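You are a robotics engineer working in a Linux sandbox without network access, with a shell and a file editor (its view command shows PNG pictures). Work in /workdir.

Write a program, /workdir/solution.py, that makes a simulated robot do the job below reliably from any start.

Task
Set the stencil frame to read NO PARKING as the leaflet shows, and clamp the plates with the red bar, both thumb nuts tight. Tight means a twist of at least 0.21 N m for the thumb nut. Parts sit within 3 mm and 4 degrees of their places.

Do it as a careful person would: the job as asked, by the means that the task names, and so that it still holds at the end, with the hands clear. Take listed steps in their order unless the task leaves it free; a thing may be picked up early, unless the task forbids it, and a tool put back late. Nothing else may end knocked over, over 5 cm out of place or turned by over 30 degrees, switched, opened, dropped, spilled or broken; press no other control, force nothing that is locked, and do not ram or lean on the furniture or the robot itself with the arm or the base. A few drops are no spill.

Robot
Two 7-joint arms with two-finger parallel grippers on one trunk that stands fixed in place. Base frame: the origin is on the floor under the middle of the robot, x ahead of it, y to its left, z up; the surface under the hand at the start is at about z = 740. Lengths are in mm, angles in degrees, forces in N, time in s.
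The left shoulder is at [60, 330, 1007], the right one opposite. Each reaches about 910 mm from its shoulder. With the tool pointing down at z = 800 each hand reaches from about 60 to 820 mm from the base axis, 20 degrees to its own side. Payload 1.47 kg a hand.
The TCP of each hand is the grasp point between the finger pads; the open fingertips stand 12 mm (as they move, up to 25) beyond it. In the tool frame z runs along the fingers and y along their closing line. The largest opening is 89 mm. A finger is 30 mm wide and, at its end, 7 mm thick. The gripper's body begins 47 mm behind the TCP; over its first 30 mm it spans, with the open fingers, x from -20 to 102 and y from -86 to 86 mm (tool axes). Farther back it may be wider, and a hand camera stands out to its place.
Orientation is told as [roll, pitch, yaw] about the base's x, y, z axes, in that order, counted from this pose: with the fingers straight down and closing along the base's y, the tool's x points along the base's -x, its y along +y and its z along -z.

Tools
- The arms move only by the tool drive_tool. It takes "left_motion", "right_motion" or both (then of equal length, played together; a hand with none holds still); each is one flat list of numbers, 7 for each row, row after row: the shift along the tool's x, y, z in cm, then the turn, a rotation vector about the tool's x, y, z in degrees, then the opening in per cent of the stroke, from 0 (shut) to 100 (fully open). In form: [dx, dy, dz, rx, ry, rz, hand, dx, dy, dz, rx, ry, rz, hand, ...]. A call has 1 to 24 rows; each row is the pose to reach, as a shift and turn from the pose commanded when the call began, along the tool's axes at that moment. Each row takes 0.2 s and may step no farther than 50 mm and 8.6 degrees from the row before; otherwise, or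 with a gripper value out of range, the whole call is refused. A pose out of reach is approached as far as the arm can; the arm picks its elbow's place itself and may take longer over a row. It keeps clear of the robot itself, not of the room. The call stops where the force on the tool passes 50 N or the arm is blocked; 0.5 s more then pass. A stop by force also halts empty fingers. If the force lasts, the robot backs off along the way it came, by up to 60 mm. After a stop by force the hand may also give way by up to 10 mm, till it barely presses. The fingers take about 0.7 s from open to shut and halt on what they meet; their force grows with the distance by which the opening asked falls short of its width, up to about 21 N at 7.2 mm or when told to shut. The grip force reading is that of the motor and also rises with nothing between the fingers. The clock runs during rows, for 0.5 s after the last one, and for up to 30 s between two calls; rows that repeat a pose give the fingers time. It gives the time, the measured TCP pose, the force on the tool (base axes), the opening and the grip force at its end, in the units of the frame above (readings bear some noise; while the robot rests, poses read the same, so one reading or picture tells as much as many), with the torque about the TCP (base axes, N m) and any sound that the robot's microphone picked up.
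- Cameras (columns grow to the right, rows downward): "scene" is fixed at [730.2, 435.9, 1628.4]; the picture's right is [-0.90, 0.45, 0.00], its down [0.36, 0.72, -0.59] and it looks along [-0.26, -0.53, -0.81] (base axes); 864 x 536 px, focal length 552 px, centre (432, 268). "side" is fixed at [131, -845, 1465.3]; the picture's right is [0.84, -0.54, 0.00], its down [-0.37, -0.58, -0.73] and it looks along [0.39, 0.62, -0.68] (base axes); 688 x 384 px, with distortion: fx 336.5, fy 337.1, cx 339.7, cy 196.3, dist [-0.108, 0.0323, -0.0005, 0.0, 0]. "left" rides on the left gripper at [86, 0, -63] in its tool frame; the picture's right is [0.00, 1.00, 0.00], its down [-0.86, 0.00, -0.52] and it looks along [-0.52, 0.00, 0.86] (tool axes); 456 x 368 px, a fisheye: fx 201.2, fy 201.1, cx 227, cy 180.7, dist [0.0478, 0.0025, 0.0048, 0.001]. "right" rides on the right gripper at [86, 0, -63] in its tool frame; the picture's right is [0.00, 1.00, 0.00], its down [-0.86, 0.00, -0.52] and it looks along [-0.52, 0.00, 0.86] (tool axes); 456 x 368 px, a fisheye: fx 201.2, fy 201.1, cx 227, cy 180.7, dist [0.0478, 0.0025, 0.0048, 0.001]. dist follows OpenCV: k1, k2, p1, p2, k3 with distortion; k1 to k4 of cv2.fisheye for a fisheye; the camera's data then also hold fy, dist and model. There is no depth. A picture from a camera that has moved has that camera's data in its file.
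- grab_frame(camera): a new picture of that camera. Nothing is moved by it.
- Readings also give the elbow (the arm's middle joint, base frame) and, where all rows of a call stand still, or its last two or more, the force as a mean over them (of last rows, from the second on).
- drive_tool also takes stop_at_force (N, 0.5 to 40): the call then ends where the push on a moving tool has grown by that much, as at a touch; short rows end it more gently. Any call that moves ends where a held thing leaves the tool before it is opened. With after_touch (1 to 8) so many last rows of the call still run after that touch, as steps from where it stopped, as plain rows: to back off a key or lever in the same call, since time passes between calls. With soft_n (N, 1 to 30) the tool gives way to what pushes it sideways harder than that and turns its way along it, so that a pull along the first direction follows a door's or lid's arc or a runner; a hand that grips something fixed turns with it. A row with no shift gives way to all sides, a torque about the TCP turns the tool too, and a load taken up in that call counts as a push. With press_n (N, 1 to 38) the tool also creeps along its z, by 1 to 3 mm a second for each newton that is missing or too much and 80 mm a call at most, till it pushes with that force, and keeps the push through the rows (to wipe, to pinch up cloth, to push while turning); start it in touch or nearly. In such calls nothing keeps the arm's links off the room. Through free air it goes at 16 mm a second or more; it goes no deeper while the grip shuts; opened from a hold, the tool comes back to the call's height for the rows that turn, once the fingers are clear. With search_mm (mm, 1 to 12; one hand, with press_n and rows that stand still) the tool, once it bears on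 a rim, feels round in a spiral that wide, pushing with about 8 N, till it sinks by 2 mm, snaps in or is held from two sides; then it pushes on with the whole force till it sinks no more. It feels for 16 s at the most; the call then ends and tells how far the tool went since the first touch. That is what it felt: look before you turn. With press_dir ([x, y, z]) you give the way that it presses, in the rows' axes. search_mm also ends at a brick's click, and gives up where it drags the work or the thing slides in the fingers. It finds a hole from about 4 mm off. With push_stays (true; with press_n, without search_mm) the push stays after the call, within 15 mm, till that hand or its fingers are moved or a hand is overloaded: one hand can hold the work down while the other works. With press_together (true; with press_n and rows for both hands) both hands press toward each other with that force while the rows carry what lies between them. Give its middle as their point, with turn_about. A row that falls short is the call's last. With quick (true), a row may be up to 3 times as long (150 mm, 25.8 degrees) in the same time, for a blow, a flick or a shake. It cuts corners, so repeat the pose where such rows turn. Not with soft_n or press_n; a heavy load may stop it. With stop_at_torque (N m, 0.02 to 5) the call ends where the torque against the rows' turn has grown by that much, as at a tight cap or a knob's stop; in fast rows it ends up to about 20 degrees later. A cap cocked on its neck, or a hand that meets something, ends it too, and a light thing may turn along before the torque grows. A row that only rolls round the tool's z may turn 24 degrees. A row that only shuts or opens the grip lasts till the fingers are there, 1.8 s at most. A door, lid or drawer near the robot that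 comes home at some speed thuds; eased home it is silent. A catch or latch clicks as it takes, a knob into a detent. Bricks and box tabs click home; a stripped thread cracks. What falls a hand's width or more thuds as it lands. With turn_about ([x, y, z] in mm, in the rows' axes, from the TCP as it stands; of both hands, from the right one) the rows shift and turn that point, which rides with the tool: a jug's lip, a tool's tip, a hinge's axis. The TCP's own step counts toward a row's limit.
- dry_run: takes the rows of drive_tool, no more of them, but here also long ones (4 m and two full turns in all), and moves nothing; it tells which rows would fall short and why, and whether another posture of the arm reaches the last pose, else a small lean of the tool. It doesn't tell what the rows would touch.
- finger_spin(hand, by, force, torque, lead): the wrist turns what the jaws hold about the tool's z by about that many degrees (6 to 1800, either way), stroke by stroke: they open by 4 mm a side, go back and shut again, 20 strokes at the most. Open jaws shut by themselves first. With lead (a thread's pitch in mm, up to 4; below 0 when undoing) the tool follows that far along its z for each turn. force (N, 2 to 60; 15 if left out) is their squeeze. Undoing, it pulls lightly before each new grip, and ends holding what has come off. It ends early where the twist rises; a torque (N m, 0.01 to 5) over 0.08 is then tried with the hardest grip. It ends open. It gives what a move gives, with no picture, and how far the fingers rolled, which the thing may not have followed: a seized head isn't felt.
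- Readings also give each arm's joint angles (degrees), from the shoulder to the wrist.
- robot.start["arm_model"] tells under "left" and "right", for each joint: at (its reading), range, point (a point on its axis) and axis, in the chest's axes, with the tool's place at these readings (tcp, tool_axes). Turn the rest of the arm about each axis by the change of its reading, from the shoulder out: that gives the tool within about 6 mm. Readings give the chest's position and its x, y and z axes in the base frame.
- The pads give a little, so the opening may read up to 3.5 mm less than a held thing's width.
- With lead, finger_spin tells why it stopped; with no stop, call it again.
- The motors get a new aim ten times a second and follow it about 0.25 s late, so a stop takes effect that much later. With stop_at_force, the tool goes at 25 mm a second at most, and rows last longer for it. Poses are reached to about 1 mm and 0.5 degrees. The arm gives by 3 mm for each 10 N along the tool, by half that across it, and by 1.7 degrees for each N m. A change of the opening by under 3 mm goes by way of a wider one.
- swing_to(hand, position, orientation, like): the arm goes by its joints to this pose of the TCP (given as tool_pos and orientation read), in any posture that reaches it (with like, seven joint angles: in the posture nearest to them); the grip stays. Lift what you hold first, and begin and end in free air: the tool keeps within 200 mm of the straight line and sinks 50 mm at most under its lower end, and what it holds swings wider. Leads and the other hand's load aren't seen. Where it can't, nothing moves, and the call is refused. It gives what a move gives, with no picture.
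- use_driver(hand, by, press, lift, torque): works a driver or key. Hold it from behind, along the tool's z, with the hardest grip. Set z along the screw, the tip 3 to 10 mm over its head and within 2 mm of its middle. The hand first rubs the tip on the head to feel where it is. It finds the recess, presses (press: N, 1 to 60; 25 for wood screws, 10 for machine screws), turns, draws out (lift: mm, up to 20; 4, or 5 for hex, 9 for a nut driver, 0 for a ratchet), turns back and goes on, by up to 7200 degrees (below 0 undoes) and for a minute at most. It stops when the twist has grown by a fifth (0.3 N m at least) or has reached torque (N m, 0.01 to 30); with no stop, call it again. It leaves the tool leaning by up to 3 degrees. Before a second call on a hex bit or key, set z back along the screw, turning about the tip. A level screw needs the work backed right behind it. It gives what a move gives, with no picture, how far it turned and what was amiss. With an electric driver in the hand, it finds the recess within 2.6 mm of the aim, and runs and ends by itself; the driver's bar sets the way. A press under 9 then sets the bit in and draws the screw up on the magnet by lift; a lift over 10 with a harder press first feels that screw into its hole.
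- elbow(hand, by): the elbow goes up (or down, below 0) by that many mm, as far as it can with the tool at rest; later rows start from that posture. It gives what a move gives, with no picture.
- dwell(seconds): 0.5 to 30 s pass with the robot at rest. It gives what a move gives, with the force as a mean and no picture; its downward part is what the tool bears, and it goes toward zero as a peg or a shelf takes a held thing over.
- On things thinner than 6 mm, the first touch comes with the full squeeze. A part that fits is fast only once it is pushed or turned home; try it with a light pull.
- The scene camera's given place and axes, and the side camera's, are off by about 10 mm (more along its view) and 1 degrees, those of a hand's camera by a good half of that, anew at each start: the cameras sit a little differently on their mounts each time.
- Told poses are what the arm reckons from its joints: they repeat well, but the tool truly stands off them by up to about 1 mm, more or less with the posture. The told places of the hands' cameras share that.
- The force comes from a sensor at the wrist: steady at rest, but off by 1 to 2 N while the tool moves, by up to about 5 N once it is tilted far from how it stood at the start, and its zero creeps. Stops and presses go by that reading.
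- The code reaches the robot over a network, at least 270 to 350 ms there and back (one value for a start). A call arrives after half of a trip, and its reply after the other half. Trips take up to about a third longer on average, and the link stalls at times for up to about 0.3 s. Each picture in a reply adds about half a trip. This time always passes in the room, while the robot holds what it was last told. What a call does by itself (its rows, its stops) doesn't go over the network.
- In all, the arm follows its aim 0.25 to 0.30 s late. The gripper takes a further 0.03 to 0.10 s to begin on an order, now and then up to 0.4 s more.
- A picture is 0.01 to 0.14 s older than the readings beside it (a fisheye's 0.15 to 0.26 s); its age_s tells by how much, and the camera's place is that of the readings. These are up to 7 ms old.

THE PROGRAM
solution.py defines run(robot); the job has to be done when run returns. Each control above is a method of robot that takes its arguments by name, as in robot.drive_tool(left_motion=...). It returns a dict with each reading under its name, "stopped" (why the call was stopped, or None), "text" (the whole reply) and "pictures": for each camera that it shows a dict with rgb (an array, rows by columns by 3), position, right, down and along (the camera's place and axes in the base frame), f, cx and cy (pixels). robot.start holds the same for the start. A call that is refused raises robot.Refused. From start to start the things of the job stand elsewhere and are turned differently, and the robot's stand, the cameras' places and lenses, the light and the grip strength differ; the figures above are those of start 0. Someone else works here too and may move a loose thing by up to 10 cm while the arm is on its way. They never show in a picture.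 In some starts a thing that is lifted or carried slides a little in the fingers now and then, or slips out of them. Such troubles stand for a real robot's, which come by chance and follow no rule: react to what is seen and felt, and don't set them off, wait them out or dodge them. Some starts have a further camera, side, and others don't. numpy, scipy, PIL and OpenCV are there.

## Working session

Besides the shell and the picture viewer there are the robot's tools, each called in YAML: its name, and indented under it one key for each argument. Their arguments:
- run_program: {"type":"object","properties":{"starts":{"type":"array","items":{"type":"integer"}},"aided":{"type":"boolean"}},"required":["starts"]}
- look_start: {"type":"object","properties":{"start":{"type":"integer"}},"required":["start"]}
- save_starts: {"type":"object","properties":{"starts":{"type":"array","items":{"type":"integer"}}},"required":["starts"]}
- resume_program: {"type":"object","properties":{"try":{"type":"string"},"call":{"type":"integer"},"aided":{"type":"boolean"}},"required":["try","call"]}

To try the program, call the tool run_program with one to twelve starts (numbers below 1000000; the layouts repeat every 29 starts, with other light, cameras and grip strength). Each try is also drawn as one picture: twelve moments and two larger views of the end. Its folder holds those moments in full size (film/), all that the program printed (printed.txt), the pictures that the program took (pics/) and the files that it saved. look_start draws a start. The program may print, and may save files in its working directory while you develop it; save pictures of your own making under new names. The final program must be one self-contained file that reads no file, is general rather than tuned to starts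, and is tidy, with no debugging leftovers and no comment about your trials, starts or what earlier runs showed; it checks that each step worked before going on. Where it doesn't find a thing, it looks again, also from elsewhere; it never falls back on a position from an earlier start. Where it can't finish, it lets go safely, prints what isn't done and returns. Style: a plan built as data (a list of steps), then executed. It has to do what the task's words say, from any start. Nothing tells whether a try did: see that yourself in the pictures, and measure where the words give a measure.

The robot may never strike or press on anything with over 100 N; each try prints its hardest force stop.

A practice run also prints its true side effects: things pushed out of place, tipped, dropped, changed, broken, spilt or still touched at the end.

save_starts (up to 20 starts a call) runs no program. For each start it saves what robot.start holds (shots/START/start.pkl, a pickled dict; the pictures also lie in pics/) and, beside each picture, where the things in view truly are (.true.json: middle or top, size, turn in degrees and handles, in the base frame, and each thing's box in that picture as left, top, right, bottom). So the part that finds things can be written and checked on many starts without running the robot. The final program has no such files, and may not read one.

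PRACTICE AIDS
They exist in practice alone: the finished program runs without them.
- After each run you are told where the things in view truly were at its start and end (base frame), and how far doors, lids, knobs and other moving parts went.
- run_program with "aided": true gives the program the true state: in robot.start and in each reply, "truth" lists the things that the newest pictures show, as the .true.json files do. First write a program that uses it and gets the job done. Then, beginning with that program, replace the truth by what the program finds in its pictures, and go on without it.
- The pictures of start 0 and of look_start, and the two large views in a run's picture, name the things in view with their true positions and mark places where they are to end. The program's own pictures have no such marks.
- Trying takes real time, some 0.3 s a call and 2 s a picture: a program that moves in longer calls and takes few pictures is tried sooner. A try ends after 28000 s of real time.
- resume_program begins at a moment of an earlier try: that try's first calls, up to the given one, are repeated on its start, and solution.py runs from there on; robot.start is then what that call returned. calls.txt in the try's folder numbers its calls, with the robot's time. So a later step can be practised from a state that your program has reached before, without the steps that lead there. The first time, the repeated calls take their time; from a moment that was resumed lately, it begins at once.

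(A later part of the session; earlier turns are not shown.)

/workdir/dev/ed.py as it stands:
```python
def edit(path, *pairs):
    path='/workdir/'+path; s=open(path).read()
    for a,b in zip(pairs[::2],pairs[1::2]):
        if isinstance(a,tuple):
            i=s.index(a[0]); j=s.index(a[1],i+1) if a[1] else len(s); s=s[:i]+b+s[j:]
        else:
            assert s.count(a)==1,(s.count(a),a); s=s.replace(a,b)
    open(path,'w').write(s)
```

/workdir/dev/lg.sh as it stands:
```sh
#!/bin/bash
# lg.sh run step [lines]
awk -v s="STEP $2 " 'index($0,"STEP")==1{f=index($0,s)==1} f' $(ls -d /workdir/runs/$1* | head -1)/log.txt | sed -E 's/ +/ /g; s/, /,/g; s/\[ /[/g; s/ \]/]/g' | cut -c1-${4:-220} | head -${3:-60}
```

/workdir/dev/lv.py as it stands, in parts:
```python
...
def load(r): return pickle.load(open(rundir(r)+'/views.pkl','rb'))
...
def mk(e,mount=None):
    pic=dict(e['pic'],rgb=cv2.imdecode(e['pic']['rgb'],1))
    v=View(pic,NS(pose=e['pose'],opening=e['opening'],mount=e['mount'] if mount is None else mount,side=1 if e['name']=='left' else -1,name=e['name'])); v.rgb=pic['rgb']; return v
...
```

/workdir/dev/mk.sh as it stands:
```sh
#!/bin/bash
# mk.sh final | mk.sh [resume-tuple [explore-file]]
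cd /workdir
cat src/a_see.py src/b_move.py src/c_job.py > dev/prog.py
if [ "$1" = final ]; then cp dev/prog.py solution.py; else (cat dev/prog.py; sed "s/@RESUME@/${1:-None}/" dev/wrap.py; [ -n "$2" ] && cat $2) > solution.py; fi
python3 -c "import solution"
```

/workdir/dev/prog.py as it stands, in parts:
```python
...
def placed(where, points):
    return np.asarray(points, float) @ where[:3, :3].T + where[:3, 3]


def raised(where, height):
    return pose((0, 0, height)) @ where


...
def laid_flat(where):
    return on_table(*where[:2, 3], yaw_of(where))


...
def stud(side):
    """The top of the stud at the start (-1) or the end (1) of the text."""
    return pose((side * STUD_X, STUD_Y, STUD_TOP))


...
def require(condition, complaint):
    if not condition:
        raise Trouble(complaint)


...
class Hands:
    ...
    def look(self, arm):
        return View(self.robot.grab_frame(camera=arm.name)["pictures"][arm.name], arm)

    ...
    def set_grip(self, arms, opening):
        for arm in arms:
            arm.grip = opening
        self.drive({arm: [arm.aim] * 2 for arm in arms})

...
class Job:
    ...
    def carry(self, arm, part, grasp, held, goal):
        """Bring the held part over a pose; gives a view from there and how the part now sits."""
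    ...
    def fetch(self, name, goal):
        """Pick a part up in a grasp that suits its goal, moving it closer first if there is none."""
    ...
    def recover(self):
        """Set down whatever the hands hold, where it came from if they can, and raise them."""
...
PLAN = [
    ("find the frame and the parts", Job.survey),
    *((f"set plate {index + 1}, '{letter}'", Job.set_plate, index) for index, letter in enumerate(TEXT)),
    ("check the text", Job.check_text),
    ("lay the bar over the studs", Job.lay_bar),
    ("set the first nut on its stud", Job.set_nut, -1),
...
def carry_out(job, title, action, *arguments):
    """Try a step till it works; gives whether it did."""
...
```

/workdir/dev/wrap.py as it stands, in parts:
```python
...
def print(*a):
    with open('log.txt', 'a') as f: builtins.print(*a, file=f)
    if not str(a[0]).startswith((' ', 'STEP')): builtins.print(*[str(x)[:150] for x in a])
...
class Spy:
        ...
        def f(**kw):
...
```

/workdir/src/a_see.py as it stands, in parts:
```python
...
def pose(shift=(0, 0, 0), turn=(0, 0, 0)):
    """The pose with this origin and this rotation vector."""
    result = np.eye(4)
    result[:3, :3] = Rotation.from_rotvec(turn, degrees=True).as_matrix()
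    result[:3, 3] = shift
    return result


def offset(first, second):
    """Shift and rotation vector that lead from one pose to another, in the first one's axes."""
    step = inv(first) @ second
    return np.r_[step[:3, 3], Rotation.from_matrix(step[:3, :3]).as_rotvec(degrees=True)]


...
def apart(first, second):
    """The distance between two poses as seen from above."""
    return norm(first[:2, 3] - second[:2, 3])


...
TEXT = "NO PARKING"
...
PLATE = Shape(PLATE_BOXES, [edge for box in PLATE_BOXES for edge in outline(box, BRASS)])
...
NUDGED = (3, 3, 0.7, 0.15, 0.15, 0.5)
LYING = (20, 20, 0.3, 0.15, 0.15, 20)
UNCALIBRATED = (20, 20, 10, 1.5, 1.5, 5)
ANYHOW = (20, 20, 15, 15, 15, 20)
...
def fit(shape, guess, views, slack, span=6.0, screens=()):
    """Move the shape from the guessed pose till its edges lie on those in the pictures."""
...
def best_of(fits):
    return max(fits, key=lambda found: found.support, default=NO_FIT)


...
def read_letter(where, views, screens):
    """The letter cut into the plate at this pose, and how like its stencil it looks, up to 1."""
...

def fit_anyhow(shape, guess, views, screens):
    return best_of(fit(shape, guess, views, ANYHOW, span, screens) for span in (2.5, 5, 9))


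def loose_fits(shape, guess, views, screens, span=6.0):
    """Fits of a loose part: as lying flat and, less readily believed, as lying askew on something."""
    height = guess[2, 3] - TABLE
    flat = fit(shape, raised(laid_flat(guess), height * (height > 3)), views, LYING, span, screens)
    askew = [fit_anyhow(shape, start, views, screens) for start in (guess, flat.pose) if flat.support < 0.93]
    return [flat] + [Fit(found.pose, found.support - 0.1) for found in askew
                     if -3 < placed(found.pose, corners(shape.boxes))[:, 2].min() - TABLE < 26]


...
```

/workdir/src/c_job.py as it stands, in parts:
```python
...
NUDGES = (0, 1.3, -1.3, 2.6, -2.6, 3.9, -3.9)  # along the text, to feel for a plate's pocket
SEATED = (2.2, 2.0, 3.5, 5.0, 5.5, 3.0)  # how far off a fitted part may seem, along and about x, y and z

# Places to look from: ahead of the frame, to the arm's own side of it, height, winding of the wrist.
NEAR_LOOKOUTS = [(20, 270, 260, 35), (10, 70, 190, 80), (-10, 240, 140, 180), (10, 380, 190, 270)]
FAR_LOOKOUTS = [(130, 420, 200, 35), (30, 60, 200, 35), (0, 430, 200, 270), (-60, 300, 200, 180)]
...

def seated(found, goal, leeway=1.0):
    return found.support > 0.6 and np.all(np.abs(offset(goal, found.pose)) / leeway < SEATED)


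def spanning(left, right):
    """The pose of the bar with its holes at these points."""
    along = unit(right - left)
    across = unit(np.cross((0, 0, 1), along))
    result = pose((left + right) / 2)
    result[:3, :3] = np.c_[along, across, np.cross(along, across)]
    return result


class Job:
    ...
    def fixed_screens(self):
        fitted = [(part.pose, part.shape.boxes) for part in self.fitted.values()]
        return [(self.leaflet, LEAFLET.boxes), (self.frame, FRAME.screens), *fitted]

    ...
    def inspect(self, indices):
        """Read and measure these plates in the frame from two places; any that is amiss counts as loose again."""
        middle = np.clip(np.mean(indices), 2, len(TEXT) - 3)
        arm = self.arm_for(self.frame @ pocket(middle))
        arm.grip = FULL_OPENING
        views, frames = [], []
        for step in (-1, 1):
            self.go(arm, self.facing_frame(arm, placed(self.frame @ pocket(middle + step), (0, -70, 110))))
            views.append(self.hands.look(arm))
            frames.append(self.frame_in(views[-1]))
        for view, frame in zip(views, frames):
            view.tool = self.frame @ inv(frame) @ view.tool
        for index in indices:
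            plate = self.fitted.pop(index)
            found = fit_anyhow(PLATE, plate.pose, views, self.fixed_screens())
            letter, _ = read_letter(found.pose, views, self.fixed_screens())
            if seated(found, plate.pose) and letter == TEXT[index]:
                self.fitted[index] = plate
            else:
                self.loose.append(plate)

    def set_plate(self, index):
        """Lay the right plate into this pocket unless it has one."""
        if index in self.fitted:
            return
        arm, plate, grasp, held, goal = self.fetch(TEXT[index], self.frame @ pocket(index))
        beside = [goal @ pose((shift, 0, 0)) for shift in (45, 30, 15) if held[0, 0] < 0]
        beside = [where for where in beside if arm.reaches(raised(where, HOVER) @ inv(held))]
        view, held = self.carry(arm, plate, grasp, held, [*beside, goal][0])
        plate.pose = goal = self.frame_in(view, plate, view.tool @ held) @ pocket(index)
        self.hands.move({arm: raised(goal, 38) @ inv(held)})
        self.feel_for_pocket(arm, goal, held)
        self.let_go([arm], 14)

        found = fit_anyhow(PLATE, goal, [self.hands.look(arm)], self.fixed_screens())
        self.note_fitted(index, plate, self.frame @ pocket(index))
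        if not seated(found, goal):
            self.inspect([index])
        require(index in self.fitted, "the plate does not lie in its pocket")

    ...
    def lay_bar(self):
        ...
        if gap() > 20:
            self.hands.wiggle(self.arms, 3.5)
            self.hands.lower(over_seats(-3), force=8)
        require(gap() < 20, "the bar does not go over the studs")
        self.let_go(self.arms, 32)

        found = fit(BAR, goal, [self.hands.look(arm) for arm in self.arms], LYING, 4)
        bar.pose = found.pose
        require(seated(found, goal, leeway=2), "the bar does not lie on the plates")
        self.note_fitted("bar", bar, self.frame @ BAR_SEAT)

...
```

```bash
cd /workdir/dev; cat > e4.py <<'E'
from ed import edit
edit('src/a_see.py',
'LYING = (20,','SEATED = (3, 3, 0.5, 0.5, 1, 2)\nLYING = (20,',
('def fit_anyhow(','def loose_fits('),
'''def pocket_shows(letter, goal, views, screens):
    """Whether the plate with this letter lies at this pose, and not shifted onto a divider or a rim."""
    guesses = [goal @ pose((0, 4 * side, 3 * abs(side)), (4 * side, 0, 0)) for side in (0, 1, -1)]
    found = best_of(fit(PLATE, guess, views, SEATED, 3, screens) for guess in guesses)
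    return (found.support > 0.68 and np.all(np.abs(offset(goal, found.pose)[:2]) < (1.9, 2.3))
            and read_letter(found.pose, views, screens)[0] == letter)


''',
'''    askew = [fit_anyhow(shape, start, views, screens) for start in (guess, flat.pose) if flat.support < 0.93]
''','''    askew = [best_of(fit(shape, start, views, ANYHOW, reach, screens) for reach in (2.5, 5, 9))
             for start in (guess, flat.pose) if flat.support < 0.93]
''')
edit('src/c_job.py',
('SEATED = (2.2','\n# Places to look'),'',
('def seated(','def spanning'),'',
'''            found = fit_anyhow(PLATE, plate.pose, views, self.fixed_screens())
            letter, _ = read_letter(found.pose, views, self.fixed_screens())
            if seated(found, plate.pose) and letter == TEXT[index]:
''','''            if pocket_shows(TEXT[index], plate.pose, views, self.fixed_screens()):
''',
'''        found = fit_anyhow(PLATE, goal, [self.hands.look(arm)], self.fixed_screens())
''','''        seated = pocket_shows(TEXT[index], goal, [self.hands.look(arm)], self.fixed_screens())
''',
'if not seated(found, goal):','if not seated:',
'require(seated(found, goal, leeway=2), "the bar','require(found.support > 0.6 and apart(found.pose, goal) < 4, "the bar')
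E
python3 e4.py; ./mk.sh; cat > t49.py <<'E'
from lv import *
from multiprocessing import Pool
def one(d):
    r=d.split('/')[-1]; L=load(r); out=[]; bars=[]
    for i,e in enumerate(L):
        if e['who']=='lay_bar': bars+=[(r[9:],round(float(f[3]),2),offset(f[1],f[2])[[0,1,5]].round(1).tolist()) for f in e['fits'] if f[0]=='BAR' and tuple(f[4])==LYING]
        F=[f for f in e['fits'] if f[0]=='PLATE']
        if e['who']!='set_plate' or not F: continue
        goal,scr=F[0][1],F[0][6]; idx=int(round(offset(scr[1][0],goal)[0]/51+4.5))
        scr=[(p,PLATE.boxes if np.shape(b)==np.shape(PLATE.boxes) and np.allclose(b,PLATE.boxes) else b) for p,b in scr]
        out.append((f'{r[:3]}_{r[9:]}:{i}:{idx}',bool(pocket_shows(TEXT[idx],goal,[mk(e)],scr))))
    return out,bars
if __name__=='__main__':
    R=Pool(2).map(one,sorted(sum((glob.glob(f'/workdir/runs/{k}*') for k in('016','020','027','031')),[])))
    O=sum((r[0] for r in R),[]); print(len(O),[n for n,ok in O if not ok])
    B=sum((r[1] for r in R),[]); print(sorted(B,key=lambda b:b[1])[:5], np.abs([b[2] for b in B]).max(0))
E
python3 t49.py
```

```text
487 ['016_5:16:1', '016_5:34:6', '031_1179:12:0', '031_32:39:7']
[('18', 0.81, [-1.1, 0.4, -0.0]), ('300', 0.85, [0.9, 0.7, -0.1]), ('1179', 0.86, [0.9, -0.0, 0.0]), ('111', 0.87, [0.9, 0.1, 0.0]), ('5', 0.88, [0.3, 0.1, 0.2])] [1.1 0.7 0.2]
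```

```bash
cd /workdir; cat > dev/x5.py <<'E'
def explore(job):
    H=job.hands
    job.loose=[max((p for p in job.loose if p.name=='nut'),key=lambda p:p.pose[1,3])]
    def drop(job,x,y):
        arm, nut, grasp, held, goal = job.fetch("nut", job.frame @ stud(-1))
        goal[:2,3]=placed(job.frame,(x,y,0))[:2]
        job.carry(arm, nut, grasp, held, raised(goal, -20))
        H.set_grip([arm],40); job.sources={}; nut.pose=laid_flat(job.frame @ stud(-1)); H.set_grip([arm],0); job.recover()
    for k,(x,y) in enumerate(((-330,-50),(-292,-30),(-262,10),(-235,-25),(-280,-48),(-200,45))):
        print(f'STEP {k+30} drop'); ok=carry_out(job,f'drop {k}',drop,x,y); print('dropped',k,ok)
        if not ok: return
    print('STEP 40 x'); print('result',carry_out(job,*PLAN[13]))
E
grep "STEP 14" runs/031_start1185/log.txt; dev/mk.sh "('031_start1185',14)" dev/x5.py
```

```text
STEP 14 set the first nut on its stud after call 191 t=397.7 real=724
```

resume_program:
  try: "031_start1185"
  call: 191

```text
start 1185: the program ran to its end; ended at 1817 s after 481 calls; force stops 0; side effects: none; picture: runs/032_start1185/film.png
truly, at the start (base frame, mm): stencil frame middle [496.0, -140.0, 758.0], turned -89.0 degrees; letter n plate middle [666.0, 75.0, 750.0], turned -179.0 degrees; letter o plate middle [691.0, -255.0, 750.0], turned -91.0 degrees; blank plate middle [643.0, -23.0, 750.0], turned -75.0 degrees; letter p plate middle [585.0, 234.0, 750.0], turned -171.0 degrees; letter a plate middle [708.0, -533.0, 750.0], turned -135.0 degrees; letter r plate middle [764.0, 107.0, 750.0], turned -23.0 degrees; letter k plate middle [628.0, -174.0, 750.0], turned -87.0 degrees; letter i plate middle [386.0, -610.0, 750.0], turned -81.0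 degrees; letter n plate middle [592.0, -538.0, 750.0], turned -1.0 degrees; letter g plate middle [641.0, -400.0, 750.0], turned 90.0 degrees; clamp bar middle [382.0, -151.0, 748.0], turned -95.0 degrees; thumb nut middle [432.0, 255.0, 749.0], turned -53.0 degrees; thumb nut middle [516.0, -506.0, 749.0], turned 111.0 degrees; leaflet middle [874.0, -179.0, 873.0], turned -85.0 degrees
truly, at the end (base frame, mm): stencil frame middle [496.0, -140.0, 758.0], turned -89.0 degrees; letter n plate middle [490.0, 89.0, 755.0], turned -89.0 degrees; letter o plate middle [492.0, 38.0, 755.0], turned -88.0 degrees; blank plate middle [494.0, -13.0, 755.0], turned -88.0 degrees; letter p plate middle [495.0, -63.0, 755.0], turned -89.0 degrees; letter a plate middle [495.0, -115.0, 755.0], turned -88.0 degrees; letter r plate middle [497.0, -166.0, 755.0], turned -88.0 degrees; letter k plate middle [498.0, -217.0, 755.0], turned -88.0 degrees; letter i plate middle [500.0, -268.0, 755.0], turned -89.0 degrees; letter n plate middle [501.0, -319.0, 755.0], turned -88.0 degrees; letter g plate middle [503.0, -370.0, 755.0], turned -89.0 degrees; clamp bar middle [463.0, -141.0, 755.0], turned -89.0 degrees; thumb nut middle [458.0, 187.0, 749.0], turned 143.0 degrees; thumb nut middle [499.0, 88.0, 756.0], turned 166.0 degrees
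dropped 0 True
drop 1: the part does not lie where it was seen
dropped 1 True
drop 2: the part does not lie where it was seen
dropped 2 True
drop 3: the part does not lie where it was seen
drop 3: the part is nowhere to be seen
drop 3: the part is nowhere to be seen
drop 3: the part is nowhere to be seen
drop 3: the part is nowhere to be seen
drop 3: the part is nowhere to be seen
drop 3: the part is nowhere to be seen
drop 3: the part is nowhere to be seen
drop 3: the part is nowhere to be seen
drop 3: the part is nowhere to be seen
drop 3: the part is nowhere to be seen
drop 3: the part is nowhere to be seen
dropped 3 False
```

```bash
cd /workdir/dev; for s in 31 32 33; do ./lg.sh 032 $s 2000 150 | grep -v "miss \|follow\|TEXT" | awk '/fit NUT/{if($3>b){b=$3;l=$0};next} {if(l)print l; l="";b=0; print}' | head -24; done
```

```text
STEP 31 drop
 c203 view 2 left pick
 c205 view 3 left pick
 c207 view 4 left look_round
drop 1: the part does not lie where it was seen
 c209 view 5 left pick
 fit NUT 1.00 d[-0.29 -0.5 0.02 -0. -0. 0.] at[436.71 186.54 740.02 -0. -0. 0.]
 c210 t446.3 drive pick>take>lower l [436.8,186.5,770.1] [-0.1,-0.2,179.8] F[0.0,-0.4,0.1] T[0.06,-0.01,0.0] o41.8/0.0 q[12 10 8 143 -3 28 23] 
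 c211 t447.7 drive pick>take>set_grip l [436.6,186.5,770.2] [-0.1,-0.2,179.8] F[-0.2,-0.5,0.1] T[0.08,-0.04,0.0] o27.7/27.8 q[12 10 8 143 -3 27 23] 
 c214 view 6 left carry
 fit NUT 0.97 d[-1.19 -0.43 0.14 -0.16 0.42 0.] at[457.67 149.99 800.86 -0.18 0.51 -1.64]
 c215 t452.8 drive drop>set_grip l [458.5,150.5,831.2] [-0.1,-0.3,178.2] F[-0.4,-0.3,-0.4] T[0.04,-0.08,0.0] o40.7/0.1 q[14 6 11 134 -2 40 24] 
 c216 t454.4 drive drop>set_grip l [458.5,150.5,831.2] [-0.1,-0.3,178.2] F[-0.5,-0.3,-0.4] T[0.04,-0.08,0.0] o0.0/19.3 q[14 6 11 134 -2 40 24] 
dropped 1 True
STEP 32 drop
 c218 view 7 left pick
 c220 view 8 left pick
 c222 view 9 left look_round
drop 2: the part does not lie where it was seen
 c224 view 10 left seek
 c226 view 11 left seek
 c228 view 12 right pick
 fit NUT 0.98 d[-1.86 4.96 0.12 0.02 -0. 0.] at[515.77 -506.15 740.12 0.02 -0. 0.]
 c229 t493.3 drive pick>take>lower r [515.9,-506.4,770.4] [0.2,0.4,105.1] F[0.8,-0.5,-0.1] T[0.1,0.1,0.02] o41.8/0.1 q[-36 23 14 124 -11 34 62] 
 c230 t494.8 drive pick>take>set_grip r [516.0,-506.2,770.9] [-0.1,0.1,105.1] F[0.6,-0.6,0.3] T[0.11,0.07,0.02] o27.7/27.7 q[-36 23 15 124 -10 34 61] 
 c234 view 13 right carry
 fit NUT 1.00 d[-0.3 1.81 0.09 0.42 0.32 0.] at[497.75 121.66 800.9 0.18 0.14 69.12]
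 c235 t507.5 drive drop>set_grip r [499.7,121.2,831.5] [0.0,-0.1,174.2] F[0.8,-0.7,0.3] T[0.11,0.11,0.02] o40.3/0.2 q[20 45 36 83 -28 61 67] 
 c236 t509.1 drive drop>set_grip r [499.7,121.2,831.6] [0.0,-0.1,174.2] F[0.8,-0.7,0.2] T[0.11,0.1,0.01] o0.0/20.8 q[20 45 36 83 -28 61 67] 
dropped 2 True
STEP 33 drop
 c237 t522.4 elbow go>park>travel r [499.7,121.1,831.8] [0.0,-0.1,174.2] F[0.5,-0.6,-0.1] T[0.12,0.06,0.02] o0.0/20.2 q[36 40 13 84 -10 57 57] 
 c240 view 14 left pick
 c242 view 15 left pick
 c244 view 16 left look_round
drop 3: the part does not lie where it was seen
 c246 view 17 left seek
 c248 view 18 left seek
 c249 t546.3 elbow seek>go>travel l [526.1,-80.6,940.4] [0.1,0.0,-6.3] F[-0.2,-0.7,-0.3] T[0.12,-0.04,0.01] o88.9/0.0 q[20 34 30 78 -17 72 -135] 
 c252 view 19 left seek
 c254 view 20 left seek
 c256 view 21 right seek
 c259 view 22 right seek
 c262 view 23 right seek
 c264 view 24 right seek
 c266 view 25 left seek
 c269 view 26 left seek
 c271 view 27 left seek
 c273 view 28 left seek
 c275 view 29 right seek
 c277 view 30 right seek
 c279 view 31 right seek
 c281 view 32 right seek
drop 3: the part is nowhere to be seen
```

```bash
cd /workdir/dev; python3 lv.py 032 8 9 15 16
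```

```text
(no output)
```

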